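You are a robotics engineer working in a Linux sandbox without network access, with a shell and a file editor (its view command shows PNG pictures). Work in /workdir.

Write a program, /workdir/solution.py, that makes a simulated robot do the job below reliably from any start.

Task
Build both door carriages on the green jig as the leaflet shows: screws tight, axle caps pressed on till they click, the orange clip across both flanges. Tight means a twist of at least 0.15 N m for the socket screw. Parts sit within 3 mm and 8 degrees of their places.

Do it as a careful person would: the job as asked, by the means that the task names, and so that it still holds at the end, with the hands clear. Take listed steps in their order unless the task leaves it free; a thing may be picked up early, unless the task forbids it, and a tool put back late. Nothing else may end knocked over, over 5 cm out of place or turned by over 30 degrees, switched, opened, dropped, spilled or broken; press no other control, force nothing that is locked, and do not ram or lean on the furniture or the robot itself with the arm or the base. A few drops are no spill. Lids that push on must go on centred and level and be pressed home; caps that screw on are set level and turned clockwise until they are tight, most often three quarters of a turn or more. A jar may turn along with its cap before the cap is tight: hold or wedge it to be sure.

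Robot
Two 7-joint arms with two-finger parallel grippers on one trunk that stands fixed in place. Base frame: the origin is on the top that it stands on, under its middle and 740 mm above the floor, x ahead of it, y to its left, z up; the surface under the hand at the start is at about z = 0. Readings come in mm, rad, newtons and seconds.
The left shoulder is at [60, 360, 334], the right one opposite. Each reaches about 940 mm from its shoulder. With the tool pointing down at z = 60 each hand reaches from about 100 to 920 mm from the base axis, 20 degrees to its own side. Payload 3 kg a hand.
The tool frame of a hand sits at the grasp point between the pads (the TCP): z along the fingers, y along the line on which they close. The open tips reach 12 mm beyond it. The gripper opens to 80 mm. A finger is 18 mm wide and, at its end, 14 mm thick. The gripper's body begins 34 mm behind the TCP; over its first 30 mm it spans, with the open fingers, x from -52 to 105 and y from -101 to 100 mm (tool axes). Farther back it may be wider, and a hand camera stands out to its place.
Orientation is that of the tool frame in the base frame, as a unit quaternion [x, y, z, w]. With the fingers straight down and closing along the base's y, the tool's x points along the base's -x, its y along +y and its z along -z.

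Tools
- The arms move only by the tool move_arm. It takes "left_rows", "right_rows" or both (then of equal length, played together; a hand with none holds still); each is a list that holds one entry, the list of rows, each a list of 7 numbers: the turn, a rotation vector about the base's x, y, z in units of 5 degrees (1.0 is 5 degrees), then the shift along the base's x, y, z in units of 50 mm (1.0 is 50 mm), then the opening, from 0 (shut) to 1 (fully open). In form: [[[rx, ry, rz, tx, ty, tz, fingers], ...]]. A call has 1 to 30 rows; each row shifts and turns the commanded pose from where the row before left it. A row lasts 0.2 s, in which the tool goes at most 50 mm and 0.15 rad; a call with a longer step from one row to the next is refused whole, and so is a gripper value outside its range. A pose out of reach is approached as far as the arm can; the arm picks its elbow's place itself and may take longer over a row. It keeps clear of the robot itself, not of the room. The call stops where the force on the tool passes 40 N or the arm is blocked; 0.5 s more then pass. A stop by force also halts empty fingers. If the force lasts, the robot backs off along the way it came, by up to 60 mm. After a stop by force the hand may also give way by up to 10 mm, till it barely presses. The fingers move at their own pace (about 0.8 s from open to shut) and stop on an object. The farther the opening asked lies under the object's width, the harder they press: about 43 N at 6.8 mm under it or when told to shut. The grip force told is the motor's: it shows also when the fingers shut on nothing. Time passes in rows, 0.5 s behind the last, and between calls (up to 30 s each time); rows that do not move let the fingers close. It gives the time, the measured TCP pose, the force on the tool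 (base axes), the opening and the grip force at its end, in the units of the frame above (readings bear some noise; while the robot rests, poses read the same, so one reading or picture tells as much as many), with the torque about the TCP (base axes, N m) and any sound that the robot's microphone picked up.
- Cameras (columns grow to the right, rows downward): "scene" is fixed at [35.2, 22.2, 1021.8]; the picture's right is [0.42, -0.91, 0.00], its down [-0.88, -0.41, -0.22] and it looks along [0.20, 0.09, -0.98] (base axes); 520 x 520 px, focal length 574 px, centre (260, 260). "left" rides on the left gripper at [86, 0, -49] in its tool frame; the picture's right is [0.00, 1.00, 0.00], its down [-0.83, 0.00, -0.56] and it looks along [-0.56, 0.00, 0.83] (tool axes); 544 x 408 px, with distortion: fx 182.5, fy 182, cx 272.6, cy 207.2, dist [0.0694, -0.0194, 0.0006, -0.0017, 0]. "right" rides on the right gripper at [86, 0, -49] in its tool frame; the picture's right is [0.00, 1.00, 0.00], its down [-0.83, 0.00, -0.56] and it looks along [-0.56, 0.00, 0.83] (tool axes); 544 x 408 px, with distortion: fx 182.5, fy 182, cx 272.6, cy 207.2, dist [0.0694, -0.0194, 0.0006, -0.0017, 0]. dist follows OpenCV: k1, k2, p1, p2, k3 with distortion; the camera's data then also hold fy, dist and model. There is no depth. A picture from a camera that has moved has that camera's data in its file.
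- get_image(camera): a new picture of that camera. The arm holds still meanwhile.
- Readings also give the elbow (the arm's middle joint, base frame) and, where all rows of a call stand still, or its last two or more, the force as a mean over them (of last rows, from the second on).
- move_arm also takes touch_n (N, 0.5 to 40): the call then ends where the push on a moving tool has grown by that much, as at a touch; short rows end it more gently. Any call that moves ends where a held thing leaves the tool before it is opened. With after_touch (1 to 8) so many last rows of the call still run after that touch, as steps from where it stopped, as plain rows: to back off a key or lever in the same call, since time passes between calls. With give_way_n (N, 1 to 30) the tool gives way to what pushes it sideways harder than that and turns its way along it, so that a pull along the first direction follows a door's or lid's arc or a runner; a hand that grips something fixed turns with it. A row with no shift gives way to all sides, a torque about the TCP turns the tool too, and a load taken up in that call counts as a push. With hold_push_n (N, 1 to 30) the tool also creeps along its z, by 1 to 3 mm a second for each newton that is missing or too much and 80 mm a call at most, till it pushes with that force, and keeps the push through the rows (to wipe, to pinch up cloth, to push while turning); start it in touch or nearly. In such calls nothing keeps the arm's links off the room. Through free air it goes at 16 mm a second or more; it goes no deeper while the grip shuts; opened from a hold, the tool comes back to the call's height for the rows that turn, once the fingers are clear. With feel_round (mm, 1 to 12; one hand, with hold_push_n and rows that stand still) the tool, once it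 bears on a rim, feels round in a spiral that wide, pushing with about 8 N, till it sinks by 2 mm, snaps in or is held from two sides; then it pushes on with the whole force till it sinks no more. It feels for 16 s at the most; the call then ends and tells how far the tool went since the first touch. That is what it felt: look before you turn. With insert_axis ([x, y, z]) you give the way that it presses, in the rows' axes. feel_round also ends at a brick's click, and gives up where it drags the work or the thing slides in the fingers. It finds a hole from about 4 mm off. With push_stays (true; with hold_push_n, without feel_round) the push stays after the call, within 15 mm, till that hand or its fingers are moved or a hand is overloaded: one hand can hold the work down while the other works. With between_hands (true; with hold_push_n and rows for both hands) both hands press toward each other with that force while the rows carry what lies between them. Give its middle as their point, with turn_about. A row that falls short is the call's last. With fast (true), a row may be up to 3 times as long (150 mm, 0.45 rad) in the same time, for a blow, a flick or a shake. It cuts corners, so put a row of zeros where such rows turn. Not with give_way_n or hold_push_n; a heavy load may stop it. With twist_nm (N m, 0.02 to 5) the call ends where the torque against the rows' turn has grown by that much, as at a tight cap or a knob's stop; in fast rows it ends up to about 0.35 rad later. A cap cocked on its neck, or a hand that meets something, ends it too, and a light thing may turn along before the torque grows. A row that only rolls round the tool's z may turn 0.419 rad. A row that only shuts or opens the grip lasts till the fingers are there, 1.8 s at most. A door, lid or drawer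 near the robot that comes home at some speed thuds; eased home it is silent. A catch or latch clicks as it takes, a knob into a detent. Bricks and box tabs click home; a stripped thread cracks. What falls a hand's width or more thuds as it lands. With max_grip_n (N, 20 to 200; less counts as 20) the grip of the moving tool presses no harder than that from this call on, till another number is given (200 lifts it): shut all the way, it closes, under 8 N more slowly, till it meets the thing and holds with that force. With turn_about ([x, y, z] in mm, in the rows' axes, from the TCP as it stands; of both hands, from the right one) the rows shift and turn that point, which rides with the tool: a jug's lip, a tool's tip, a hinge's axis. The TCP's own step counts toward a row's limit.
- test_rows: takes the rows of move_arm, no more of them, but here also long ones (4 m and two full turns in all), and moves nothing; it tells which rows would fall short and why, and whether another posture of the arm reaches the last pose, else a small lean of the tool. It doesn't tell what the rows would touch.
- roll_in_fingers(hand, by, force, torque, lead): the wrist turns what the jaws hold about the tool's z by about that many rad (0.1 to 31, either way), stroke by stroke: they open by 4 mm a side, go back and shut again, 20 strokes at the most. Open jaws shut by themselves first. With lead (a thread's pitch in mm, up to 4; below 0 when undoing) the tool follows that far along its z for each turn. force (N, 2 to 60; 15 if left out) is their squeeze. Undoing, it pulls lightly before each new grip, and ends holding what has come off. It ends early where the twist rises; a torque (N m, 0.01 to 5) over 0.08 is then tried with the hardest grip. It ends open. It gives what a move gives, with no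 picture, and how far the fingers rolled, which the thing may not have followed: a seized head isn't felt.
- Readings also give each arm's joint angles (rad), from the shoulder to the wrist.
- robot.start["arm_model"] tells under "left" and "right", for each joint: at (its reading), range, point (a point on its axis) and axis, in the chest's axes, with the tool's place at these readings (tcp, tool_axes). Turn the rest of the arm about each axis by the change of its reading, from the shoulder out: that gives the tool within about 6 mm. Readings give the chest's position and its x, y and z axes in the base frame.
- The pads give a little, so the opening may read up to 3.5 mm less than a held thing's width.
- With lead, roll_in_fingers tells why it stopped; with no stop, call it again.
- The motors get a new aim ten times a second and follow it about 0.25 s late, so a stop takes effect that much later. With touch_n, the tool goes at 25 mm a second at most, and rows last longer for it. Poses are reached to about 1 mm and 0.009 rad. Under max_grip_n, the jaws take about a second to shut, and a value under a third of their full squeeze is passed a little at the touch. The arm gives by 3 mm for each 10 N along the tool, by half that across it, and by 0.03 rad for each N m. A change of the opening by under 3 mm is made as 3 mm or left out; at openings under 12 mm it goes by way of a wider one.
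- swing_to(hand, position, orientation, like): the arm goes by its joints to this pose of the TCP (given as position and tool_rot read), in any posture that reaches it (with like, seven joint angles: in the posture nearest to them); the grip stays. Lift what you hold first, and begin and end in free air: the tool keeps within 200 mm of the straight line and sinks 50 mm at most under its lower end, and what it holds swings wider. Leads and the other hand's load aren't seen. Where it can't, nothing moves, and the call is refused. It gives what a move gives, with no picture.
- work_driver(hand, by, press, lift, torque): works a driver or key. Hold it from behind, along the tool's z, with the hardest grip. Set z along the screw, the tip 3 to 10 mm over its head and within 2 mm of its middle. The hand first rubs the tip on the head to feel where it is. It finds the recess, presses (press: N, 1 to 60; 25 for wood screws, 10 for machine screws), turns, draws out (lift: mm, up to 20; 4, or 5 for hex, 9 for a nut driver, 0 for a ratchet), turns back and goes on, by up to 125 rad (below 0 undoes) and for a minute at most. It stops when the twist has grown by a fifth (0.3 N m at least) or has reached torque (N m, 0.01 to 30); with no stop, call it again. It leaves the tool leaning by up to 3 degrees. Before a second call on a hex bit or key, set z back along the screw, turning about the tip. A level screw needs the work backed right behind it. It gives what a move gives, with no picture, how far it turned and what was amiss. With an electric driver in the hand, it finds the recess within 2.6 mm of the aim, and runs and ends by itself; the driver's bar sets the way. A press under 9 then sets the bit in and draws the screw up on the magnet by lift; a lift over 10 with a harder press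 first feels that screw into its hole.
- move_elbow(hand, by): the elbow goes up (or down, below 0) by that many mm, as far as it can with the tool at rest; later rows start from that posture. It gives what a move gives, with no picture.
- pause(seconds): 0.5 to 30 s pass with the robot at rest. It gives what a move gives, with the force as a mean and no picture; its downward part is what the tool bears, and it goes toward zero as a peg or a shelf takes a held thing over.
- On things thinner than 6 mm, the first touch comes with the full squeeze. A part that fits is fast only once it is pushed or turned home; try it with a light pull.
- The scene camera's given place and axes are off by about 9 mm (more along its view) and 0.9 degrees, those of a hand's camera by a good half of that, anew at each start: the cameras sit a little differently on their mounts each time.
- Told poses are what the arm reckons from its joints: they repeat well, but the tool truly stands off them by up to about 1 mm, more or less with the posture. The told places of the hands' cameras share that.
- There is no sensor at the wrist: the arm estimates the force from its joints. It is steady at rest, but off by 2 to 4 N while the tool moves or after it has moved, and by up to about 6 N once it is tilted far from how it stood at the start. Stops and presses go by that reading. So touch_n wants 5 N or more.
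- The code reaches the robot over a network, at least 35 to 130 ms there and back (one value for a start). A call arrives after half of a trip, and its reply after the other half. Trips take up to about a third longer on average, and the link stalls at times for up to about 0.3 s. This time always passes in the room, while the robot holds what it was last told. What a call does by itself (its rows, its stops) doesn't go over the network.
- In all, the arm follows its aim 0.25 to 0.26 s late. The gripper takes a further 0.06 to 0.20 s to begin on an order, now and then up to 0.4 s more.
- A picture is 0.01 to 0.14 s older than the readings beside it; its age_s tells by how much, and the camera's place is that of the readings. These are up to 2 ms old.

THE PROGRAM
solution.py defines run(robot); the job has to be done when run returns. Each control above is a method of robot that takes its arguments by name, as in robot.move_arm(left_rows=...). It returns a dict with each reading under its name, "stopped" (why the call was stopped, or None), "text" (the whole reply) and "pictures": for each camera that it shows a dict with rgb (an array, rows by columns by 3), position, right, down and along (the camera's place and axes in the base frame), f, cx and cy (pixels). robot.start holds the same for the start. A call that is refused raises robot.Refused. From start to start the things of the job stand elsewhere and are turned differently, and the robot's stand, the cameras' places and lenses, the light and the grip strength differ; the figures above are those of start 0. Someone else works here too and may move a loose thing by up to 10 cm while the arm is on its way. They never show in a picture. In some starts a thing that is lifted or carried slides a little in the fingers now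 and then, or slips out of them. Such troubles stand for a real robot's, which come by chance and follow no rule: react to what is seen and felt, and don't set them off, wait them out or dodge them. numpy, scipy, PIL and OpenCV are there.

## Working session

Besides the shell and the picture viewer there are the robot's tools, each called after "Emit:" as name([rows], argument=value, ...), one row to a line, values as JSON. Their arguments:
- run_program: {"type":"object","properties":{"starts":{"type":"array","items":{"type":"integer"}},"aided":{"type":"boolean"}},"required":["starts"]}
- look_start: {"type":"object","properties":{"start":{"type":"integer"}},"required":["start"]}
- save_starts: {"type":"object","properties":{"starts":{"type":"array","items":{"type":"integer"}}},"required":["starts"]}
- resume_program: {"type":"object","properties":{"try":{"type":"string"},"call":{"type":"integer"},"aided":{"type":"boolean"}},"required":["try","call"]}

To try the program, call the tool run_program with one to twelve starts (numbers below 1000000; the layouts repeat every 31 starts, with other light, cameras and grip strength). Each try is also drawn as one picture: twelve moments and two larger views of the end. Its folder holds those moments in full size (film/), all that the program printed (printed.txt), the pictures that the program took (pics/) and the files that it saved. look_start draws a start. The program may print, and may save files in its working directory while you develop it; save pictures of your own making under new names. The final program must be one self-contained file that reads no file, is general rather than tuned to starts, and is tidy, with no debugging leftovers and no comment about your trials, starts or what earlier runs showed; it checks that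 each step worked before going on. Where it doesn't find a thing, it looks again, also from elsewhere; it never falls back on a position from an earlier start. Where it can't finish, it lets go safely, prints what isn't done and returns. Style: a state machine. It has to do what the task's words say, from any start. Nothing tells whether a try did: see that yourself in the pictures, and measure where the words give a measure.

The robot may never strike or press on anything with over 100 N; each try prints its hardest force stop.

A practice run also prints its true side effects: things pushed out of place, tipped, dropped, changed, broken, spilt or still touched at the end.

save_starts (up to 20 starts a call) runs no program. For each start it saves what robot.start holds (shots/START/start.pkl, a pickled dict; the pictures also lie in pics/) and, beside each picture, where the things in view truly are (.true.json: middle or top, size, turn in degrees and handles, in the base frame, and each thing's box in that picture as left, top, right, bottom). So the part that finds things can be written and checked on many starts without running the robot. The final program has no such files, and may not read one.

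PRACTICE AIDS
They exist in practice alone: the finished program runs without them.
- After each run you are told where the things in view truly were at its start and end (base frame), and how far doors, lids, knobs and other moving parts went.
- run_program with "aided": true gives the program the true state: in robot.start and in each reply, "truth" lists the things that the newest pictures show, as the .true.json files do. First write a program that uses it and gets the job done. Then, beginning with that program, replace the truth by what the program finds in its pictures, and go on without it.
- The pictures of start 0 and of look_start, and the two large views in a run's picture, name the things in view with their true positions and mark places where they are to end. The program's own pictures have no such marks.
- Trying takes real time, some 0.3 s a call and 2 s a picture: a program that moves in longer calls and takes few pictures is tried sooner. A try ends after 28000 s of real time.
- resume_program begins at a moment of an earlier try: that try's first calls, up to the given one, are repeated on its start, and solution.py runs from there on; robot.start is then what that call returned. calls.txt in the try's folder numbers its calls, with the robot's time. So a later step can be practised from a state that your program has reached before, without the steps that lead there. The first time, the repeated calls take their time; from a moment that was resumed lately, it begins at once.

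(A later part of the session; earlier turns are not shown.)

```bash
cd /workdir; cat src/10_head.py src/25_things.py src/90_job.py
```

```text
"""Builds two sliding-door carriages on the green jig with a two-armed robot.

A state machine surveys the table with the hand cameras and then works through the leaflet: brackets,
blocks, screws, wheels, caps, clip.  Each part is looked at, picked, measured in the fingers, fitted by
touch and checked.  Lengths are in mm, forces in N, and poses are 4 x 4 matrices in the base frame.
"""
import itertools
from collections import Counter
from contextlib import contextmanager, suppress
from dataclasses import dataclass
from enum import Enum, auto
from functools import cached_property

import cv2
import numpy as np
from scipy.ndimage import binary_fill_holes, maximum_filter1d
from scipy.optimize import least_squares
from scipy.spatial.transform import Rotation

cv2.setNumThreads(1)

UP = np.array([0.0, 0.0, 1.0])
LEVEL = np.eye(4)


class Trouble(Exception):
    """A step did not go as planned; the state machine looks again and retries."""


# ---------------------------------------------------------------------------------------------- frames

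def frame(x=0.0, y=0.0, z=0.0, yaw=0.0, pitch=0.0, roll=0.0):
    """Pose from a position and angles in degrees about z, then the new y, then the new x."""
    a, b, c = np.radians([yaw, pitch, roll])
    ca, sa, cb, sb, cc, sc = np.cos(a), np.sin(a), np.cos(b), np.sin(b), np.cos(c), np.sin(c)
    return np.array([[ca * cb, ca * sb * sc - sa * cc, ca * sb * cc + sa * sc, x],
                     [sa * cb, sa * sb * sc + ca * cc, sa * sb * cc - ca * sc, y],
                     [-sb, cb * sc, cb * cc, z],
                     [0.0, 0.0, 0.0, 1.0]])


def tool_frame(x, y, z, yaw=0.0, tilt=0.0):
    """Tool pose with the fingers down; the camera looks toward yaw, and a positive tilt raises it."""
    return frame(x, y, z, yaw, 180.0 + tilt)


def rigid(position, rotation):
    pose = np.eye(4)
    pose[:3, :3], pose[:3, 3] = rotation, position
    return pose


def inverse(pose):
    return rigid(-pose[:3, :3].T @ pose[:3, 3], pose[:3, :3].T)


def carry(pose, points):
    """Points given in the frame (or the stack of frames) pose, in the frame that pose is given in."""
    return np.asarray(points, float) @ np.swapaxes(pose[..., :3, :3], -1, -2) + (
        pose[:3, 3] if pose.ndim == 2 else pose[:, None, :3, 3])


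def shifted(pose, by):
    moved = pose.copy()
    moved[..., :3, 3] += by
    return moved


def turn_between(start, goal):
    """Rotation vector, in base axes, that takes the one orientation to the other."""
    return Rotation.from_matrix(goal[..., :3, :3] @ np.swapaxes(start[..., :3, :3], -1, -2)).as_rotvec()


def gap(a, b):
    """Distance in mm and angle in degrees between two poses."""
    return norm(a[:3, 3] - b[:3, 3]), np.degrees(norm(turn_between(a, b)))


def between(start, goal, step, turn):
    """Poses on the straight way to goal, at most step mm and turn rad apart."""
    shift, spin = goal[:3, 3] - start[:3, 3], turn_between(start, goal)
    count = max(1, int(np.ceil(max(norm(shift) / step, norm(spin) / turn))))
    return [rigid(start[:3, 3] + shift * s, Rotation.from_rotvec(spin * s).as_matrix() @ start[:3, :3])
            for s in np.arange(1, count + 1) / count]


def heading(pose):
    return np.degrees(np.arctan2(pose[1, 0], pose[0, 0]))


def norm(vectors):
    return np.linalg.norm(vectors, axis=-1)


def unit(vectors):
    return vectors / np.maximum(norm(vectors), 1e-9)[..., None]


# ---------------------------------------------------------------------------------------------- things

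BOTH = (-1, 1)
BRACKET = Kind('bracket', [Box((-56, -29.5, 0), (56, 33.5, 4)), Box((-56, -33.5, 0), (56, -29.5, 26)),
                           Cylinder(0, 15.5, 2.2, 4, 10)]
               + [Cylinder(37 * side, 15.5, 7, 4, 6) for side in BOTH]
               + [Cylinder(37 * side, 15.5, 4, 6, 25.3) for side in BOTH]
               + [Box((12.5 * side - 1, -18.5, 4), (12.5 * side + 1, -6.5, 8)) for side in BOTH],
               [(-40, -14.5, 3.3, 4), (40, -14.5, 3.3, 4), (0, -6.5, 4, 4)], 'grey')
BLOCK = Kind('block', [Box((-10.7, -25.1, 0.3), (10.7, 17.7, 13.7)), Box((-10.7, 17.7, 0.3), (10.7, 25.1, 21.7))],
             [(0, -13.5, 4.5, 14), (0, 8.5, 3, 14)], 'blue')
SCREW = Kind('screw', [Cylinder(0, 0, 3.5, 0, 18), Cylinder(0, 0, 6.4, 18, 26)], [], 'black', 0,
             rest=frame(z=2.9, pitch=79))
WHEEL = Kind('wheel', [Cylinder(0, 0, 16.8, 0, 2.6), Cylinder(0, 0, 13, 2.6, 10), Cylinder(0, 0, 16.8, 10, 11.6)],
             [(0, 0, 8.5, 11.6), (0, 0, 3.9, 11.6)], 'grey', 0)
CAP = Kind('cap', [Cylinder(0, 0, 7.8, 0, 10.2)], [(0, 0, 6.6, 11.7)], 'red', 0,
           hollow=[Cylinder(0, 0, radius, 0, 0).rim(0)[0] for radius in (1.5, 6)])
CLIP = Kind('clip', [Box((-44.8, -6.8, 0), (44.8, 6.8, 17.7))], [], 'orange', 180,
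            hollow=[[(x, y * side, 0) for x in range(-36, 37, 8) for side in BOTH] for y in (0.7, 4.8)])
PARTS = (BRACKET, BLOCK, CLIP, WHEEL, CAP, SCREW)

JIG = Kind('jig', [Box((-149.7, -52.2, 0), (149.7, 52.2, 17.6))]
           + [Cylinder(x, -13.5, 2.4, 17.6, 26.8) for x in (-115, -35, 35, 115)], [], 'green', 180)
TABS = Kind('jig tabs', [Box((150, -12, 0), (174, 12, 5)), Box((-174, -12, 0), (-150, 12, 5))])
KEY = Kind('key', [Box((-10.2, -35, 81.6), (10.2, 35, 100.6))], [], 'red', 180, margin=4)
HOLDER = Kind('key holder', [Box((-125, -35, 0), (25, 35, 32)), Cylinder(0, 0, 3, 32, 82)], [], 'wood', margin=1)
LEAFLET = Kind('leaflet', [Box((0, -210, 0), (4, 210, 297))], [], 'paper', margin=6)
LEAN = frame(pitch=27)
STAND = Kind('leaflet stand', [Box((5, -205, 0), (193, 205, 6)), Box((50, -190, 0), (150, 190, 100))], margin=3)
WALL = Kind('back wall', [Box((195, -900, 0), (240, 900, 230))], margin=10)

POST = Kind('post', [Cylinder(0, 0, 50, 0, 90), Box((-125, -26, 88), (82, 26, 118))], margin=3)
MAST = Kind('mast', [Cylinder(0, 0, 25, 0, 950)], margin=14)
FOOT = Kind('arm base', [Cylinder(0, 0, 74, 0, 120), Box((-155, -96, 0), (-5, 96, 90)), Cylinder(0, 0, 60, 0, 300)],
            margin=22)

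# --------------------------------------------------------------------------------------- state machine

TOUR = [                        # x, y, z, yaw and tilt of the right tool for the survey; the left one mirrors them
    (270, -560, 190, -45, 25), (380, -590, 200, -20, 0), (420, -380, 200, 0, 0), (330, -290, 190, 15, 25),
    (400, -200, 140, -50, 5), (400, -80, 200, 0, 0), (360, -60, 135, 170, 0), (330, -110, 130, 85, 0),
    (160, -100, 190, 65, 25), (290, 50, 180, 110, 20)]
SETTLED = np.array([1.5, 1.5, 0.01, 1e-4, 1e-4, 0.015])    # play of a thing whose place is known well
GRIPPED = np.array([1.0, 0.3, 0.01, 1e-4, 1e-4, 0.01])     # play of a part on the table between shut fingers
STEADY = np.array([0.2, 0.2, 0.2, 0.002, 0.002, 0.003])    # play of a carried part
SLID = np.array([0.2, 0.2, 5.0, 0.002, 0.002, 0.003])      # the same if it has slid down in the fingers
TWIST = 0.2                     # N m that a tight screw has to stand
THREAD = 4.0                    # how far a screw sinks until it is tight
RUN_DOWN = 1.2 * 360 * THREAD / 1.25            # degrees of strokes that use up the thread, allowing for slip
MOST_SETBACKS = 20              # for one place; a detour counts as a part of one
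MISHAPS = (Trouble, ArithmeticError, LookupError, ValueError, cv2.error)


class State(Enum):
    SURVEY = auto()             # calibrate the cameras and find everything
    CHOOSE = auto()             # decide which part to take next, and how
    SEARCH = auto()             # look for a part that is missing
    INSPECT = auto()            # find out how a part lies that has turned up
    SHOVE = auto()              # push a part out of a corner
    APPROACH = auto()           # go above the part and look at it closely
    PICK = auto()               # take it
    STAGE = auto()              # lay it down where it can be taken in a better grip
    CARRY = auto()              # bring it above its place
    FIT = auto()                # lower it by touch and let go
    PRESS = auto()              # push a cap home that was let go before it clicked
    CHECK = auto()              # see that it sits in its place
    TIGHTEN = auto()            # turn a screw till it is tight
    REVIEW = auto()             # look over the finished work
    RECOVER = auto()            # get clear after trouble
    FINISH = auto()             # take the hands away and report
    END = auto()


def is_near(thing, seated):
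    """Whether a located part is where a seated one would be, for all that its turn about its own axis may not show."""
    turn = gap(thing.pose, seated.pose)[1] if thing.kind.period else np.degrees(np.arccos(min(thing.pose[2, 2], 1)))
    return norm(thing.middle - seated.middle) < 3 and min(turn, abs(turn - thing.kind.period)) < 8


class Job:
    """Each state has a method of its name, which gives the next state or raises Trouble."""

    def __init__(self, robot):
        self.link, self.room = Link(robot), Room()
        self.arms = [Arm(self.link, self.room, side) for side in ('right', 'left')]
        self.planner = Planner(self.room)
        self.places, self.place = [], None
        self.grip, self.direct, self.turn = None, False, 0.0
        self.views = {arm: [] for arm in self.arms}
        self.vetted = set()                     # loose parts that are known to stay within reach
        self.setbacks, self.trouble = Counter(), None
        self.sweeps = 0
        self.clicks = 0                         # heard before the present part was taken

    def step(self, state):
        try:
            return getattr(self, state.name.lower())()
        except MISHAPS as trouble:
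            self.trouble = trouble
            if self.grip and type(trouble) is not Blocked:
                self.grip.thing.checked = False
            self.setbacks[self.place] += 1
            return State.FINISH if self.setbacks[self.place] > MOST_SETBACKS else State.RECOVER

    def use(self, arm):
        for self.arm in sorted(self.arms, key=lambda other: other is arm):
            if self.arm is not arm:
                self.arm.park()
        self.room.working = arm

    def survey(self):
        for self.arm in self.arms:
            x, _, z = self.arm.pose[:3, 3]
            if x > 435:
                self.arm.line(shifted(self.arm.pose, [430 - x, 0, max(310 - z, 0)]), 40)
        stray = 25 * self.setbacks[None]
        for arm in self.arms:
            self.use(arm)
            self.views[arm] = []
            for x, y, z, yaw, tilt in TOUR:
                try:
                    arm.travel(tool_frame(x, y * arm.sign, z + stray / 2, yaw * arm.sign + stray, tilt), opening=80)
                except Blocked:
                    continue
                self.views[arm].append(arm.look())
            if len(self.views[arm]) < 5:
                raise Trouble(f'the {arm.side} camera could not be shown around')
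            arm.camera.calibrate(self.views[arm])
        views = [view for arm in self.arms for view in self.views.pop(arm)]
        if not self.room.learn_fixtures(views) and (self.room.jig is None or not self.setbacks[None]):
            raise Trouble('the jig, the leaflet or the key was not found')
        while views:
            self.room.observe(views.pop(0))
        for thing in self.room.loose:
            thing.checked = True
        self.places = lay_out(self.room.jig)
        return State.CHOOSE

    def missing(self):
        """Kinds of which fewer parts are known than are still needed."""
        needed = Counter(place.kind for place in self.places if not place.part)
        return needed - Counter(thing.kind for thing in self.room.loose)

    def choose(self):
        self.place, self.grip = next((place for place in self.places if not place.done), None), None
        if self.place is None:
            return State.REVIEW
        self.setbacks[self.place] += 0.03
        if self.setbacks[self.place] > MOST_SETBACKS:
            raise Trouble(f'too many tries for the {self.place.name}')
        if self.place.part:
            return State.TIGHTEN
        if not all(thing.checked for thing in self.room.loose):
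            return State.INSPECT
        parts = [thing for thing in self.room.loose if thing.kind is self.place.kind]
        if not self.missing():
            self.room.traces, self.sweeps = [], 0
        elif self.room.traces or not parts or not self.sweeps:
            return State.SEARCH
        for thing in [thing for thing in self.room.loose if thing not in self.vetted]:
            on_jig = thing.middle[2] > 15 and self.room.jig.distance(thing.skin).min() < 25
            if on_jig or thing.astray is not None or self.planner.will_be_stranded(thing, self.places):
                self.grip, self.direct = self.planner.fetch([thing], self.place_for(thing.kind))
                self.direct &= thing.kind is self.place.kind
                if self.grip:
                    break
            self.vetted.add(thing)
        else:
            self.grip, self.direct = self.planner.fetch(parts, self.place)
        if self.grip is None:
            for thing in parts:
                thing.checked = False
            raise Trouble(f'no way to take a {self.place.kind.name}')
        return State.APPROACH if self.grip.shove is None else State.SHOVE

    def place_for(self, kind):
        places = [place for place in self.places if place.kind is kind]
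        return next((place for place in places if not place.part), places[-1])

    def search(self):
        room = self.room
        if not room.traces:
            self.sweeps += 1
            if self.sweeps > 3:
                self.trouble = Trouble(f'no {self.place.kind.name} was found')
                return State.FINISH
            shift, room.mirages = (0, 45, -45)[self.sweeps - 1], []
            room.traces = [np.array([x + shift, y, 0.0]) for y in range(-660, 661, 165) for x in (90, 280, 470)]
        spot = min(room.traces, key=lambda trace: norm(trace - self.arm.pose[:3, 3]))
        room.traces = [trace for trace in room.traces if norm(trace - spot) > 30]
        if view := self.look_at(spot, 240):
            room.observe(view)
            for kind in self.missing():
                room.find_clue(view, kind)
        return State.CHOOSE

    def look_at(self, point, distance, unlike=()):
        """A picture of a point by the arm that gets there best; None if neither does."""
        for _ in range(3):
            vantage = self.planner.vantage(point, distance, unlike)
            if vantage is None:
                break
            arm, pose, posture = vantage
            self.use(arm)
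            try:
                with self.planner.trying(pose):
                    arm.travel(pose, posture, opening=80)
                return arm.look()
            except Bumped:
                raise
            except Blocked:
                continue
        return None

    def inspect(self):
        room, views = self.room, []
        clue = next(thing for thing in room.loose if not thing.checked)
< truncated 58 characters >e.middle, 130 + 0.6 * clue.kind.radius, views)):
            views.append(view)
        room.loose.remove(clue)
        part = self.identify(clue, views)
        for place in self.places:
            seat = Thing(place.kind, place.seat)
            if place.kind is clue.kind is self.place.kind and not place.part and norm(clue.middle - seat.middle) < 30:
                sightings = [found for view in views if (found := self.seated(seat, view))]
                if len(sightings) > 1 or part and is_near(part, seat):
                    self.place = place
                    return State.PRESS if self.unclicked else self.accept(sightings[0] if sightings else part)
        if part:
            room.loose.append(part)
        else:
            room.mirages.append(clue)
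            room.traces.append(clue.middle * [1, 1, 0])
        return State.CHOOSE

    def identify(self, clue, views):
        """The part that the views show at a clue, or None."""
        room, kind = self.room, clue.kind
        if len(views) > 1:
            seen = locate(kind, [room.sight(view, kind) for view in views], clue.middle, room.things)
            if seen.sound and not room.is_taken(seen.thing):
                return settled(seen.thing)
        sightings = [room.refit(clue, view, ON_TOP, rough=(6, 3)) for view in views]
        borne_out = [seen for seen in sightings if seen.sound and seen.support > 0.45]
        if np.isfinite(clue.doubt) and 2 * len(borne_out) >= len(views) and not room.is_taken(clue):
            clue.checked = True
            return clue
        return None

    def hover(self, opening):
        """Goes to where the way in to the part begins, if the robot can go on from there."""
        arm, grip = self.arm, self.grip
        if arm.reach(grip.hover, grip.pose):
            arm.travel(grip.hover, grip.posture, opening)
            if arm.reach(backed_off(grip.pose, 24), grip.pose) == 2:
                return
        raise Blocked(f'the {arm.side} arm cannot get at the {grip.thing.kind.name}')

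    def shove(self):
        grip, start = self.grip, self.grip.pose
        self.use(grip.arm)
        with self.planner.trying(grip.hover):
            self.hover(0)
            self.arm.feel(start, 9)
            if gap(self.arm.pose, start)[0] > 2.5:
                raise Trouble(f'the fingers met something beside the {grip.thing.kind.name}')
            self.arm.feel(shifted(start, grip.shove), 9)
        self.setbacks[self.place] += 1
        grip.thing.pose = shifted(grip.thing.pose, 0.8 * (self.arm.pose - start)[:3, 3])
        grip.thing.checked = False
        self.arm.line(shifted(self.arm.pose, -4 * unit(grip.shove)))
        self.arm.withdraw(40)
        return State.CHOOSE

    def approach(self):
        grip, thing, planned = self.grip, self.grip.thing, self.grip.pose
        self.use(grip.arm)
        with self.planner.trying(grip.hover):
            self.hover(grip.opening)
            view = self.arm.look()
            shown = thing in self.room.observe(view)
            seen = self.room.refit(thing, view, ON_TOP, rough=(6, 3) if thing.astray is None else ())
            fits = seen.outline > 0.45 and seen.support > 0.3 if thing.astray is None else seen.support > 0.15
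            if thing not in self.room.loose or not (shown or fits):
                raise Trouble(f'the {thing.kind.name} is not where it was')
        thing.pose = seen.thing.pose
        distance, angle = gap(planned, grip.pose)
        if distance > 3 or angle > 6:
            self.setbacks[self.place] += 0.5
            self.vetted.discard(thing)
            return State.CHOOSE
        return State.PICK

    def pick(self):
        arm, grip, goal, kind = self.arm, self.grip, self.grip.pose, self.grip.thing.kind
        with self.planner.trying(grip.hover):
            arm.settle(backed_off(goal, 24))
            arm.feel(goal, 9)
            if gap(arm.pose, goal)[0] > 2.5:
                raise Trouble(f'the fingers met something on their way to the {kind.name}')
            arm.grip(0)
            if not max(grip.width - 4, 1.5) < arm.opening < grip.width + (1.5 if self.direct else 5):
                raise Trouble(f'the fingers did not close on the {kind.name}')
        across = arm.pose[:3, 1]
        lying = shifted(goal @ grip.held, across * (across @ (arm.pose - goal)[:3, 3]))
        self.room.loose.remove(grip.thing)
        level = np.c_[np.cross(across, UP), across, UP]
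        seen = self.room.refit(Thing(kind, lying), arm.look(), GRIPPED, axes=level)
        if seen.support < 0.12 and seen.fill < 0.3:
            self.room.traces.append(grip.thing.middle)
            self.planner.spoilt.append(grip.hover)
            raise Trouble(f'what the fingers closed on is no {kind.name}')
        arm.load = Thing(kind, inverse(arm.pose) @ (seen.thing.pose if seen.support > 0.3 else lying))
        self.clicks = self.link.clicks
        arm.withdraw(22)
        return State.CARRY if self.direct else State.STAGE

    def measure_load(self, view):
        """Updates how the part sits in the fingers."""
        held = Thing(self.arm.load.kind, view.tool @ self.arm.load.pose)
        steady, slid = self.room.refit(held, view, STEADY), self.room.refit(held, view, SLID, rough=(10, 6, 3))
        if slid.support > max(steady.support + 0.08, 0.25) and gap(slid.thing.pose, held.pose)[0] > 1.3:
            self.arm.load.pose = inverse(view.tool) @ slid.thing.pose

    def stage(self):
        arm, grip = self.arm, self.grip
        self.setbacks[self.place] += 0.5
        self.measure_load(arm.look())
        pose, posture, lying = self.planner.lay_down(grip, self.place_for(arm.load.kind))
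        with self.planner.trying(pose):
            arm.travel(backed_off(pose, 25), posture)
        arm.line(backed_off(pose, 12))
        arm.feel(pose, 6, step=2)
        lying.doubt, lying.checked = 3, grip.thing.checked and grip.thing.astray is None
        self.room.loose.append(lying)
        arm.grip(loosened(grip.width) + 6)
        arm.withdraw(40)
        return State.CHOOSE

    def over_seat(self, height):
        """The tool pose that holds the part so far above its seat."""
        return shifted(self.place.seat @ frame(yaw=self.turn) @ inverse(self.arm.load.pose), height * UP)

    def above_seat(self):
        """How far the part still is above its seat."""
        return (self.arm.pose - self.over_seat(0))[2, 3]

    def line_up(self):
        """Measures the part and what is to carry it in one picture, and sets the one right over the other."""
        view = self.arm.look()
        self.measure_load(view)
        for carrier in {carrier for carrier, _ in self.place.anchors}:
            seen = self.room.refit(carrier.part, view, SETTLED)
            if seen.support > 0.3:
                carrier.part.pose = seen.thing.pose
        self.arm.settle(self.over_seat(self.place.entry + 4), 12)

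    def carry(self):
        arm = self.arm
        cost, self.turn, posture = self.planner.seating(arm, arm.load, self.grip.width, self.place, -2)
        if not np.isfinite(cost):
            return State.STAGE
        with self.planner.trying(self.over_seat(self.place.hover)):
            arm.travel(self.over_seat(self.place.hover), posture)
        self.line_up()
        return State.FIT

    def fit(self):
        arm, place = self.arm, self.place
        try:
            self.line_up()
            if place.kind is CAP:
                self.snap_on()
            else:
                self.set_down()
            arm.grip(loosened(self.grip.width))
        except Dropped:
            arm.grip(loosened(self.grip.width))
        arm.withdraw(40, 10)
        return State.CHECK

    def lower(self, height, force, step):
        self.arm.feel(shifted(self.arm.pose, (height - self.above_seat()) * UP), force, step)

    @property
    def unclicked(self):
        """Whether the part at hand is a cap that has yet to click."""
        return self.place.kind is CAP and self.link.clicks == self.clicks

    def set_down(self):
        place = self.place
        for _ in range(2):
            self.lower(place.drop - 1, 7, 2)
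            if self.above_seat() > place.drop + 3:
                self.measure_load(self.arm.look())
            if self.above_seat() < place.drop + 3:
                break
            self.arm.feel_round(4, 8)
        if self.above_seat() > place.drop + 3:
            raise Trouble(f'the {place.name} did not go down')
        if place.kind is CLIP:
            self.lower(-4, 12, 1)

    def snap_on(self):
        self.lower(0, 7, 2)
        if self.unclicked:
            self.arm.feel_round(4, 25)
        if self.unclicked and self.above_seat() < 3:
            self.lower(-7, 28, 1)
        if self.unclicked:
            raise Trouble(f'the {self.place.name} did not click')

    def press(self):
        arm, pose, posture = self.planner.thumb(self.place.seat @ frame(z=11.7))
        self.use(arm)
        arm.travel(shifted(pose, 35 * UP), posture, opening=13)
        arm.grip(0)
        arm.settle(shifted(pose, 12 * UP))
        arm.feel(shifted(pose, -8 * UP), 30, 1.5)
        arm.withdraw(40)
        arm.grip(40)
        if self.unclicked:
            self.room.traces.append(self.place.seat[:3, 3])
            raise Trouble(f'the {self.place.name} did not click')
        return State.CHECK

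    def seated(self, thing, view):
        """The thing as the view shows it if it sits at that pose, else None."""
        seen = self.room.refit(thing, view, SETTLED)
        there = seen.support > 0.26 and seen.fill > 0.12 and gap(seen.thing.pose, thing.pose)[0] < 3.3
        return seen.thing if there else None

    def confirm(self, thing):
        """Like seated, by a look from where the hand is and, if need be, by one from another side."""
        view = self.arm.look()
        found = self.seated(thing, view)
        if not found and (view := self.look_at(thing.middle, 130, [view])):
            found = self.seated(thing, view)
        return found

    def check(self):
        place = self.place
        if self.unclicked and self.confirm(Thing(CAP, shifted(place.seat, 2 * UP))):
            return State.PRESS
        part = None if self.unclicked else self.confirm(Thing(place.kind, place.seat))
        if not part:
            self.room.traces.append(place.seat[:3, 3])
            raise Trouble(f'the {place.name} does not sit in its place')
        return self.accept(part)

    def accept(self, part):
        self.place.part, self.place.done = part, part.kind is not SCREW
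        self.room.fitted.append(part)
        return State.CHOOSE

    def tighten(self):
        place = self.place
        arm, pose, posture = self.planner.wrench(place.seat)
        self.use(arm)
        with self.planner.trying(shifted(pose, 35 * UP)):
            arm.travel(shifted(pose, 35 * UP), posture, opening=19)
            if not place.turned:
                seen = self.room.refit(place.part, arm.look(), SETTLED)
                place.part.pose = seen.thing.pose if seen.support > 0.3 else place.seat
            pose[:2, 3] = place.part.pose[:2, 3]
            self.wind(pose @ frame(yaw=-STROKE / 2))
            arm.line(shifted(arm.pose, 35 * UP), rests=1)
            if not self.has_sunk(place.part):
                raise Trouble(f'the {place.name} jams')
        place.part.pose, place.done = shifted(place.part.pose, -THREAD * UP), True
        return State.CHOOSE

    def wind(self, start):
        """Runs the screw down with all the twist that the fingers have, and then proves it tight three times."""
        arm, place, proofs = self.arm, self.place, 0
        arm.settle(shifted(start, 14 * UP))
        arm.feel(start, 9)
        for _ in range(40):
            if gap(arm.pose, start)[0] > 2.5:
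                raise Trouble('the fingers did not get down around the screw')
            arm.grip(0)
            if not 9 < arm.opening < 14:
                raise Trouble('the fingers did not close on the screw')
            proving = place.turned > RUN_DOWN
            proofs += arm.roll(STROKE, twist_nm=TWIST if proving else 1.0) and proving
            arm.grip(19)
            if proofs == 3:
                return
            turned = np.degrees(turn_between(start, arm.pose) @ start[:3, 2])
            place.turned += turned
            arm.roll(-turned)
            if gap(arm.pose, start)[0] > 1:
                arm.line(start)
        raise Trouble(f'the {place.name} did not get tight')

    def has_sunk(self, screw):
        """Whether a look shows the screw drawn down by its thread rather than standing on it."""
        view = self.arm.look()
        standing, sunk = (self.room.refit(Thing(SCREW, shifted(screw.pose, -depth * UP)), view, STEADY)
                          for depth in (0, THREAD))
        return sunk.support > standing.support

    def review(self):
        doubtful, views = self.places, {carriage: [] for carriage in self.places[:2]}
        for carriage in self.places[:2] * 2:
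            if doubtful and (view := self.look_at(carriage.part.middle, 150, views[carriage])):
                views[carriage].append(view)
                doubtful = [place for place in doubtful if not self.seated(place.part, view)]
        if not doubtful:
            return State.FINISH
        for place in doubtful:
            place.done = False
        self.trouble = Trouble('not seen in place at the end')
        if any(place.kind not in (CAP, CLIP) for place in doubtful):
            return State.FINISH
        for place in doubtful:
            self.room.fitted.remove(place.part)
            self.room.traces.append(place.part.middle)
            place.part = None
        raise self.trouble

    def recover(self):
        arm = self.arm
        over_seat = self.direct and self.grip and norm((arm.pose - self.place.seat)[:2, 3]) < 45
        if not arm.load and arm.order == 0:
            arm.grip(max(arm.opening + 7, 20))
        if arm.pose[2, 3] < 90:
            with suppress(Blocked):
                arm.withdraw(50)
        if not self.places:
            return State.SURVEY
        if isinstance(self.trouble, Dropped) and over_seat:
            return State.CHECK
        return State.STAGE if arm.load else State.CHOOSE

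    def finish(self):
        undone = [place.name for place in self.places if not place.done] if self.places else ['everything']
        print(f'Not done: {", ".join(undone)} ({self.trouble}).' if undone else 'Both carriages are built.')
        for _ in range(3):
            with suppress(*MISHAPS):
                if self.recover() is State.STAGE:
                    self.stage()
                break
        for arm in sorted(self.arms, key=lambda arm: arm is not self.arm):
            with suppress(*MISHAPS):
                arm.park()
        return State.END


def run(robot):
    job, state = Job(robot), State.SURVEY
    while state is not State.END:
        state = job.step(state)
```

```bash
cd /workdir; cat src/20_shapes.py src/55_room.py
```

```text
# ---------------------------------------------------------------------------------------------- shapes

class Box:
    """A box along the axes of its part."""

    def __init__(self, low, high):
        self.low, self.high = np.array(low, float), np.array(high, float)
        points, tangents = [], []
        for axis in range(3):
            count = int(np.clip((self.high - self.low)[axis] / 3, 2, 16))
            others = [(axis + 1) % 3, (axis + 2) % 3]
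            for corner in itertools.product(*np.c_[self.low, self.high][others]):
                edge = np.empty((count, 3))
                edge[:, axis] = np.linspace(self.low[axis], self.high[axis], 2 * count + 1)[1::2]
                edge[:, others] = corner
                points.append(edge)
                tangents.append(np.tile(np.eye(3)[axis], (count, 1)))
        self.outline = np.vstack(points), np.vstack(tangents)
        self.corners = np.array(list(itertools.product(*np.c_[self.low, self.high])))

    def edges(self, eye):
        """Points on the edges, and the edges' directions there."""
        return self.outline

    def distance(self, points):
        beyond = np.abs(points - (self.low + self.high) / 2) - (self.high - self.low) / 2
        return norm(np.maximum(beyond, 0)) + np.minimum(beyond.max(-1), 0)

    def hides(self, points, eye):
        """Which of the points the shape hides from the eye."""
        rays = eye - points + 1e-9
        first, second = (self.low + 0.05 - points) / rays, (self.high - 0.05 - points) / rays
        enter, leave = np.minimum(first, second).max(1), np.maximum(first, second).min(1)
        return (enter < leave) & (leave > 0) & (enter < 1)


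class Cylinder:
    """A cylinder along the z axis of its part."""

    def __init__(self, x, y, radius, bottom, top):
        self.centre, self.radius, self.bottom, self.top = np.array([x, y], float), radius, bottom, top
        angles = np.linspace(0, 2 * np.pi, 4 * int(np.clip(radius * 0.8, 3, 8)), endpoint=False)
        self.spokes = np.c_[np.cos(angles), np.sin(angles)]
        self.corners = np.vstack([self.rim(bottom)[0], self.rim(top)[0]])

    def rim(self, height):
        level = np.zeros(len(self.spokes))
        return (np.c_[self.centre + self.radius * self.spokes, level + height],
                np.c_[-self.spokes[:, 1], self.spokes[:, 0], level])

    def edges(self, eye):
        toward = eye[:2] - self.centre
        spread = np.arccos(min(self.radius / max(norm(toward), 1e-6), 1))
        heights = np.linspace(self.bottom, self.top, 2 * int(np.clip((self.top - self.bottom) / 2, 1, 8)) + 1)[1::2]
        pieces = [self.rim(self.bottom), self.rim(self.top)]
        for angle in np.arctan2(toward[1], toward[0]) + np.array([spread, -spread]):
            foot = self.centre + self.radius * np.array([np.cos(angle), np.sin(angle)])
            pieces.append((np.c_[np.tile(foot, (len(heights), 1)), heights], np.tile(UP, (len(heights), 1))))
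        return tuple(np.vstack(column) for column in zip(*pieces))

    def distance(self, points):
        across = norm(points[..., :2] - self.centre) - self.radius
        along = np.abs(points[..., 2] - (self.bottom + self.top) / 2) - (self.top - self.bottom) / 2
        return np.hypot(np.maximum(across, 0), np.maximum(along, 0)) + np.minimum(np.maximum(across, along), 0)

    def hides(self, points, eye):
        rays, offsets = eye - points + 1e-9, points[:, :2] - self.centre
        a, b = (rays[:, :2] ** 2).sum(1), (offsets * rays[:, :2]).sum(1)
        square = b * b - a * ((offsets ** 2).sum(1) - (self.radius - 0.05) ** 2)
        root = np.sqrt(np.maximum(square, 0))
        first = (self.bottom + 0.05 - points[:, 2]) / rays[:, 2]
        second = (self.top - 0.05 - points[:, 2]) / rays[:, 2]
        enter = np.maximum((-b - root) / a, np.minimum(first, second))
        leave = np.minimum((-b + root) / a, np.maximum(first, second))
        return (square > 0) & (enter < leave) & (leave > 0) & (enter < 1)


class Kind:
    """What a thing is made of: solids, and rings (x, y, radius, height) that show on its faces."""

    def __init__(self, name, solids, rings=(), colour=None, period=360, margin=0.0, rest=LEVEL, hollow=None):
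        self.name, self.solids, self.colour, self.margin = name, solids, colour, margin
        self.rest = rest                        # how it usually lies on a level top
        self.hollow = hollow                    # points in an opening of its underside, and points on the rim around it
        self.period = period                    # the turn about its z after which it looks the same; 0 if round
        self.rings = [Cylinder(x, y, radius, z, z).rim(z) for x, y, radius, z in rings]
        self.corners = np.vstack([solid.corners for solid in solids])
        self.middle = (self.corners.min(0) + self.corners.max(0)) / 2
        self.radius, self.size = norm(self.corners - self.middle).max(), np.ptp(self.corners, axis=0)
        self.skin = np.vstack([solid.edges(self.middle + 1000)[0] for solid in solids])
        self.core = max(solids, key=lambda solid: np.ptp(solid.corners, axis=0).prod()).corners.mean(0)

    def distance(self, points):
        return np.min([solid.distance(points) for solid in self.solids], 0) - self.margin


@dataclass(eq=False)
class Thing:
    kind: Kind
    pose: np.ndarray
    doubt: float = 0.0                          # how far off the pose may be, in mm
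    checked: bool = True                        # whether it is known how it lies
    astray: np.ndarray = None                   # its pose over the top under it, unless it lies in its usual way

    @property
    def lie(self):
        return self.kind.rest if self.astray is None else self.astray

    @property
    def ground(self):
        """The frame of the top under it."""
        return self.pose @ inverse(self.lie)

    @property
    def middle(self):
        return carry(self.pose, self.kind.middle)

    @property
    def skin(self):
        return carry(self.pose, self.kind.skin)

    def distance(self, points):
        return self.kind.distance(carry(inverse(self.pose), points))

    def hides(self, points, eye):
        """Which of the points it hides from the eye."""
        local = carry(inverse(self.pose), np.vstack([points, eye]))
        return np.any([solid.hides(local[:-1], local[-1]) for solid in self.kind.solids], 0)

# ------------------------------------------------------------------------------------------------ room

FAR = 30.0                      # clearances are worked out up to this distance
UNSEEN = Kind('unseen things', [Box((-100, -900, 0), (900, 900, 108))])
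UNSEEN_LEAFLET = Kind('unseen leaflet', [Box((0, -700, -300), (400, 700, 310))])


class Room:
    """What is known of the things around the robot, and how much room they leave to an arm."""

    def __init__(self):
        self.arms, self.working = [], None
        self.body = [Thing(POST, frame()), Thing(MAST, frame(-12, 0, 103, pitch=-10.5))]
        self.fixtures = [Thing(UNSEEN, frame()), Thing(UNSEEN_LEAFLET, frame(470) @ LEAN)]
        self.jig = None
        self.loose = []                         # parts that lie about
        self.fitted = []                        # parts that are in their places on the jig
        self.traces = []                        # spots near which a part went missing
        self.mirages = []                       # what was taken for a part and turned out to be none

    @property
    def things(self):
        return self.fixtures + self.loose + self.fitted + ([self.jig] if self.jig else [])

    @property
    def obstacles(self):
        return self.things + self.body + [arm.foot for arm in self.arms]

    def learn_fixtures(self, views):
        """Finds the jig, the leaflet and the key in its holder; tells whether they were all there."""
        jig, key = find_fixture(JIG, views), find_fixture(KEY, views)
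        leaflet = find_leaflet(views)
        if jig is None or leaflet is None:
            return False
        for camera in {view.camera for view in views}:
            own = [view for view in views if view.camera is camera]
            camera.shift = camera.shift + (jig.pose - fit_edges(jig, own, ON_TOP, rough=(3,))[0])[:3, 3] * [1, 1, 0]
        for view in views:
            view.remount()
        if jig.pose[0, 1] < 0:
            jig.pose = jig.pose @ frame(yaw=180)            # the side for the flanges is marked toward the robot
        self.jig, upright = jig, leaflet.pose @ inverse(LEAN)
        self.fixtures = [leaflet, Thing(STAND, upright), Thing(WALL, frame(upright[0, 3])), Thing(TABS, jig.pose)]
        if key is None:
            return False
        near = sorted(views, key=lambda view: norm(view.eye - key.middle))[:6]
        fits = [fit_edges(Thing(HOLDER, key.pose @ frame(yaw=yaw)), near, ON_TOP / 2, [key], fine=(5, 3, 2, 1.5))
                for yaw in (0, 180)]
        self.fixtures += [key, Thing(HOLDER, max(fits, key=lambda fit: fit[1])[0])]
        return True

    def ground(self, view, pixel):
        """Height of the top that a thing seen at this pixel lies on."""
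        for thing in self.things:
            if thing.kind in (JIG, BRACKET, BLOCK, CLIP, WHEEL, HOLDER) and thing not in self.fitted:
                base = thing.kind.solids[-1 if thing.kind is WHEEL else 0]
                top = carry(thing.pose, base.corners)[:, 2].max()
                spot = view.land(pixel, top + 5)[0] - 5 * UP
                if base.distance(carry(inverse(thing.pose), spot)) < 1.5:
                    return top
        return 0.0

    def usable(self, view, parts):
        """Mask of the pixels that show neither the robot nor the fixtures nor these parts."""
        hidden = cover(view, self.fixtures + self.body + parts + [arm.foot for arm in self.arms], 2)
        for ball in view.others:
            points = ball[:3] + ball[3] * ROUND
            if view.depth(points).min() > 10:
                view.paint(hidden, points)
        return view.open & (1 - hidden)

    def observe(self, view):
        """Brings the list of loose parts up to date with a picture; gives the parts that it shows."""
        strays = [thing for thing in self.loose if thing.astray is not None]
        usable, shown = self.usable(view, self.fitted + strays), []
        for kind in PARTS:
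            known = [thing for thing in self.loose if thing.kind is kind and thing not in strays]
            solid = [thing for thing in self.things if thing.kind is not kind]
            ground = self.ground if kind is SCREW else self.table_or_jig
            sightings = [seen for seen in spot_things(view, kind, usable, ground, solid)
                         if seen.sound and not (kind is SCREW and beyond_table(view, seen.thing))]
            for seen in sorted(sightings, key=lambda seen: -seen.score):
                same = min(known, key=lambda thing: norm(thing.middle - seen.thing.middle), default=None)
                apart = np.inf if same is None else norm(same.middle - seen.thing.middle)
                if apart > max(0.7 * kind.radius, 24 * (kind is SCREW)) + 3:
                    self.suspect(seen.thing)
                    shown.append(seen.thing)
                    continue
                if seen.thing.doubt < 1.2 * same.doubt or apart > 2 + 2 * seen.thing.doubt:
                    alike = [seen.thing.pose @ frame(yaw=yaw) for yaw in range(0, 360, kind.period or 360)]
                    same.pose, same.doubt = min(alike, key=lambda pose: gap(pose, same.pose)[1]), seen.thing.doubt
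                known.remove(same)
                shown.append(same)
            for thing in known:
                if self.is_gone(thing, view, usable):
                    self.loose.remove(thing)
                    self.traces.append(thing.middle)
            if kind is BRACKET:
                steel = cover(view, [thing for thing in shown if thing.kind is kind])
                usable &= 1 - steel * (view.colour('black') < 0.2)
        return shown

    def suspect(self, thing):
        """Notes something that may be a part, for a closer look."""
        known = any(other.kind is thing.kind and norm(other.middle - thing.middle) < 20 for other in self.mirages)
        if not known and thing.middle[0] > -20:
            thing.checked = False
            self.loose.append(thing)

    def find_clue(self, view, kind):
        """Notes the largest patch of a kind's colour that no known thing accounts for."""
        _, colour, usable = self.sight(view, kind)
        count = len(self.loose)
        patches = blobs(cv2.morphologyEx(np.uint8(colour > 0.5) & usable, cv2.MORPH_OPEN, np.ones((3, 3))))
        for pixels in sorted(patches, key=len, reverse=True):
            spot = blob_spot(view, kind, pixels, self.table_or_jig, 0.22)
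            if spot is not None and len(self.loose) == count:
                thing = Thing(kind, shifted(kind.rest, spot - carry(kind.rest, kind.middle)), np.inf)
                if not beyond_table(view, thing):
                    self.suspect(thing)

    def sight(self, view, kind):
        """The view, its fit to the colour of a kind, and the pixels in which a lost part of that kind would show."""
        colour, parts = view.colour(kind.colour), self.loose + self.fitted
        alike = [part for part in parts if part.kind is kind or (kind, part.kind) == (BRACKET, WHEEL)]
        usable = self.usable(view, alike)
        if kind is WHEEL:                       # it is a little yellower than the steel, where there is no glare
            usable &= view.smooth.min(2) < 235
            steel = cover(view, [part for part in parts if part.kind is BRACKET]) & usable & (colour > 0.5)
            if steel.sum() > 200:
                warmth = view.hues.sum(0)
                colour = colour * ramp(warmth - np.median(warmth[steel > 0]), 0.03, 0.075)
        solid = binary_fill_holes(cv2.morphologyEx(np.uint8(colour > 0.5), cv2.MORPH_OPEN, np.ones((3, 3))))
        return view, np.maximum(colour, solid & (colour <= 0.5)), usable

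    def refit(self, thing, view, play, rough=(), axes=np.eye(3)):
        """The thing's pose in a close view, and how well the view bears out its edges and its colour."""
        held = [Thing(arm.load.kind, view.tool @ arm.load.pose) for arm in self.arms if arm.load]
        blockers = [other for other in self.things + held if gap(other.pose, thing.pose)[0] > 0.01]
        pose, support = fit_edges(thing, [view], play, blockers, axes, rough)
        thing = Thing(thing.kind, pose)
        return Sighting(thing, *rate(view, thing, view.open), support, filling(view, thing, blockers))

    def is_taken(self, thing):
        """Whether something else is known to fill the place where this thing seems to be."""
        return any((other.distance(thing.skin) + other.kind.margin < -2).mean() > 0.35 for other in self.things)

    def table_or_jig(self, view, pixel):
        top = self.jig.kind.solids[0]
        on_jig = top.distance(carry(inverse(self.jig.pose), view.land(pixel, top.high[2] + 6)[0] - 6 * UP)) < 0.1
        return top.high[2] if on_jig else 0.0

    def is_gone(self, thing, view, usable):
        """Whether the view looks well at the thing's place and does not show it there."""
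        if norm(thing.middle - view.eye) > 330 or not view.shows(thing.middle[None])[0]:
            return False
        others = [other for other in self.loose if other is not thing and other.hides(thing.middle[None], view.eye)[0]]
        outline, shown = rate(view, thing, usable)
        return not others and shown > 0.7 and outline < (0.4 if norm(thing.middle - view.eye) < 200 else 0.1)

    def harm(self, points, kind):
        """A cost for carrying a part over each point: it is hard to get back from among things or off the work."""
        below = points * [1, 1, 0]
        things = np.min([thing.distance(below + 4 * UP) for thing in self.things], 0)
        work = np.min([thing.distance(below + 24 * UP) for thing in self.fitted], 0, initial=FAR)
        return 3 * (things < kind.radius + 8) + 8 * (work < 10)

    @staticmethod
    def hand_balls(opening, load):
        """Fingers, carried part and gripper in the tool frame, swollen by the room that each of them needs."""
        finger = FINGER + [0, opening / 2, 0]
        small = [finger, finger * [1, -1, 1]] + ([] if load is None else [load.skin[::len(load.kind.skin) // 70 + 1]])
        small = np.vstack(small)
        return np.c_[small, np.full(len(small), 1.0)], PALM + [0, 0, 0, 3]

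    def clearance(self, arm, joints, opening, load=None, skip=(), slack=0.0):
        """For each posture, the room left around the arm in mm; below 0 it is too close to something.

        An arm that is not the one at work is judged as if the other arm had been parked for it.
        The margin that it keeps from its own links and from the arms' feet is less by the slack.
        """
        poses, limbs = arm.chain.limbs(joints)
        small, palm = self.hand_balls(opening, load)
        hand = np.vstack([small, palm])
        centres = np.concatenate([carry(poses, hand[:, :3]), limbs[:, :, :3]], 1)
        radii = np.r_[hand[:, 3], limbs[0, :, 3] + 5]
        big = slice(len(small), None)
        room = np.full(centres.shape[:2], FAR)
        room[:, big] = np.minimum(centres[:, big, 2] - radii[big], FAR)
        room[:, :len(small)][centres[:, :len(small), 2] < -0.5] = -FAR
        for thing in self.obstacles:
            if thing in skip:
                continue
            reach = thing.kind.radius + thing.kind.margin + radii + FAR
            near = ((centres - thing.middle) ** 2).sum(-1) < reach ** 2
            if thing is arm.foot:
                near[:, len(hand):len(hand) + 16] = False
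            if near.any():
                left = thing.distance(centres[near]) - np.broadcast_to(radii, near.shape)[near]
                if thing.kind is FOOT:
                    left += slack - 8 * (thing is not arm.foot)
                room[near] = np.minimum(room[near], left)
        least = room.min(1)
        palms = slice(len(small), len(hand))
        apart = norm(centres[:, palms, None] - limbs[:, None, :9, :3]) - radii[palms, None] - limbs[0, :9, 3]
        least = np.minimum(least, apart.min((1, 2)) - 16 + slack)
        for other in self.arms:
            if other is not arm:
                balls = other.balls(other.parking if other is self.working else other.joints)
                balls = balls[norm(balls[:, None, :3] - centres[:, -30::2].reshape(-1, 3)).min(1) < 330]
                if len(balls):
                    apart = norm(centres[:, big, None] - balls[:, :3]) - radii[big, None] - balls[:, 3]
                    least = np.minimum(least, apart.min((1, 2)) - 15)
        return least


def beyond_table(view, thing):
    """Whether what looks like a thing on the table has the grey floor around it."""
    around = thing.middle + (thing.kind.radius + 10) * ROUND[ROUND[:, 2] == 0]
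    floor = view.sample(np.maximum(view.colour('grey'), view.colour('black')), around)[view.shows(around)]
    return thing.middle[2] < 10 and floor.sum() > 0.55 * len(floor)


def find_fixture(kind, views):
    """The one thing of its kind that stands on the table, fitted to all views."""
    sightings = [seen for view in views for seen in spot_things(view, kind, view.open, lambda *_: 0.0)]
    best = sorted(sightings, key=lambda seen: -seen.score * seen.shown)[:3]
    fits = [fit_edges(seen.thing, views, ON_TOP, rough=(6, 3)) for seen in best if seen.outline > 0.6]
    return Thing(kind, max(fits, key=lambda fit: fit[1])[0]) if fits else None


def find_leaflet(views):
    """The leaflet, from where its paper ends at the bottom and at the sides."""
    across, up = np.linspace(-190, 190, 16), np.linspace(30, 130, 4)
    inside = carry(LEAN, [(0, y, 14) for y in across] + [(0, 196 * side, z) for z in up for side in BOTH])
    outside = np.vstack([[(-14, y, 0) for y in across], carry(LEAN, [(0, 224 * side, z) for z in up for side in BOTH])])
    places = np.array([(x, y, 0) for x in range(440, 660, 8) for y in range(-340, 400, 12)], float)
    votes = np.zeros(len(places))
    for view in views:
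        if view.eye[0] > 250 and view.pose[0, 2] > 0.1:
            image = (2 * view.colour('paper') - 1) * view.open
            for points, sign in ((inside, 1), (outside, -1)):
                samples = view.sample(image, (places[:, None] + points).reshape(-1, 3))
                votes += sign * samples.reshape(len(places), -1).sum(1)
    if votes.max() < 40:
        return None
    start = Thing(LEAFLET, frame(*places[votes.argmax()]) @ LEAN)
    near = [view for view in views if norm(view.eye - start.pose[:3, 3]) < 480]
    return Thing(LEAFLET, fit_edges(start, near, ON_TOP * 2, rough=(14, 8, 4), fine=())[0])
```

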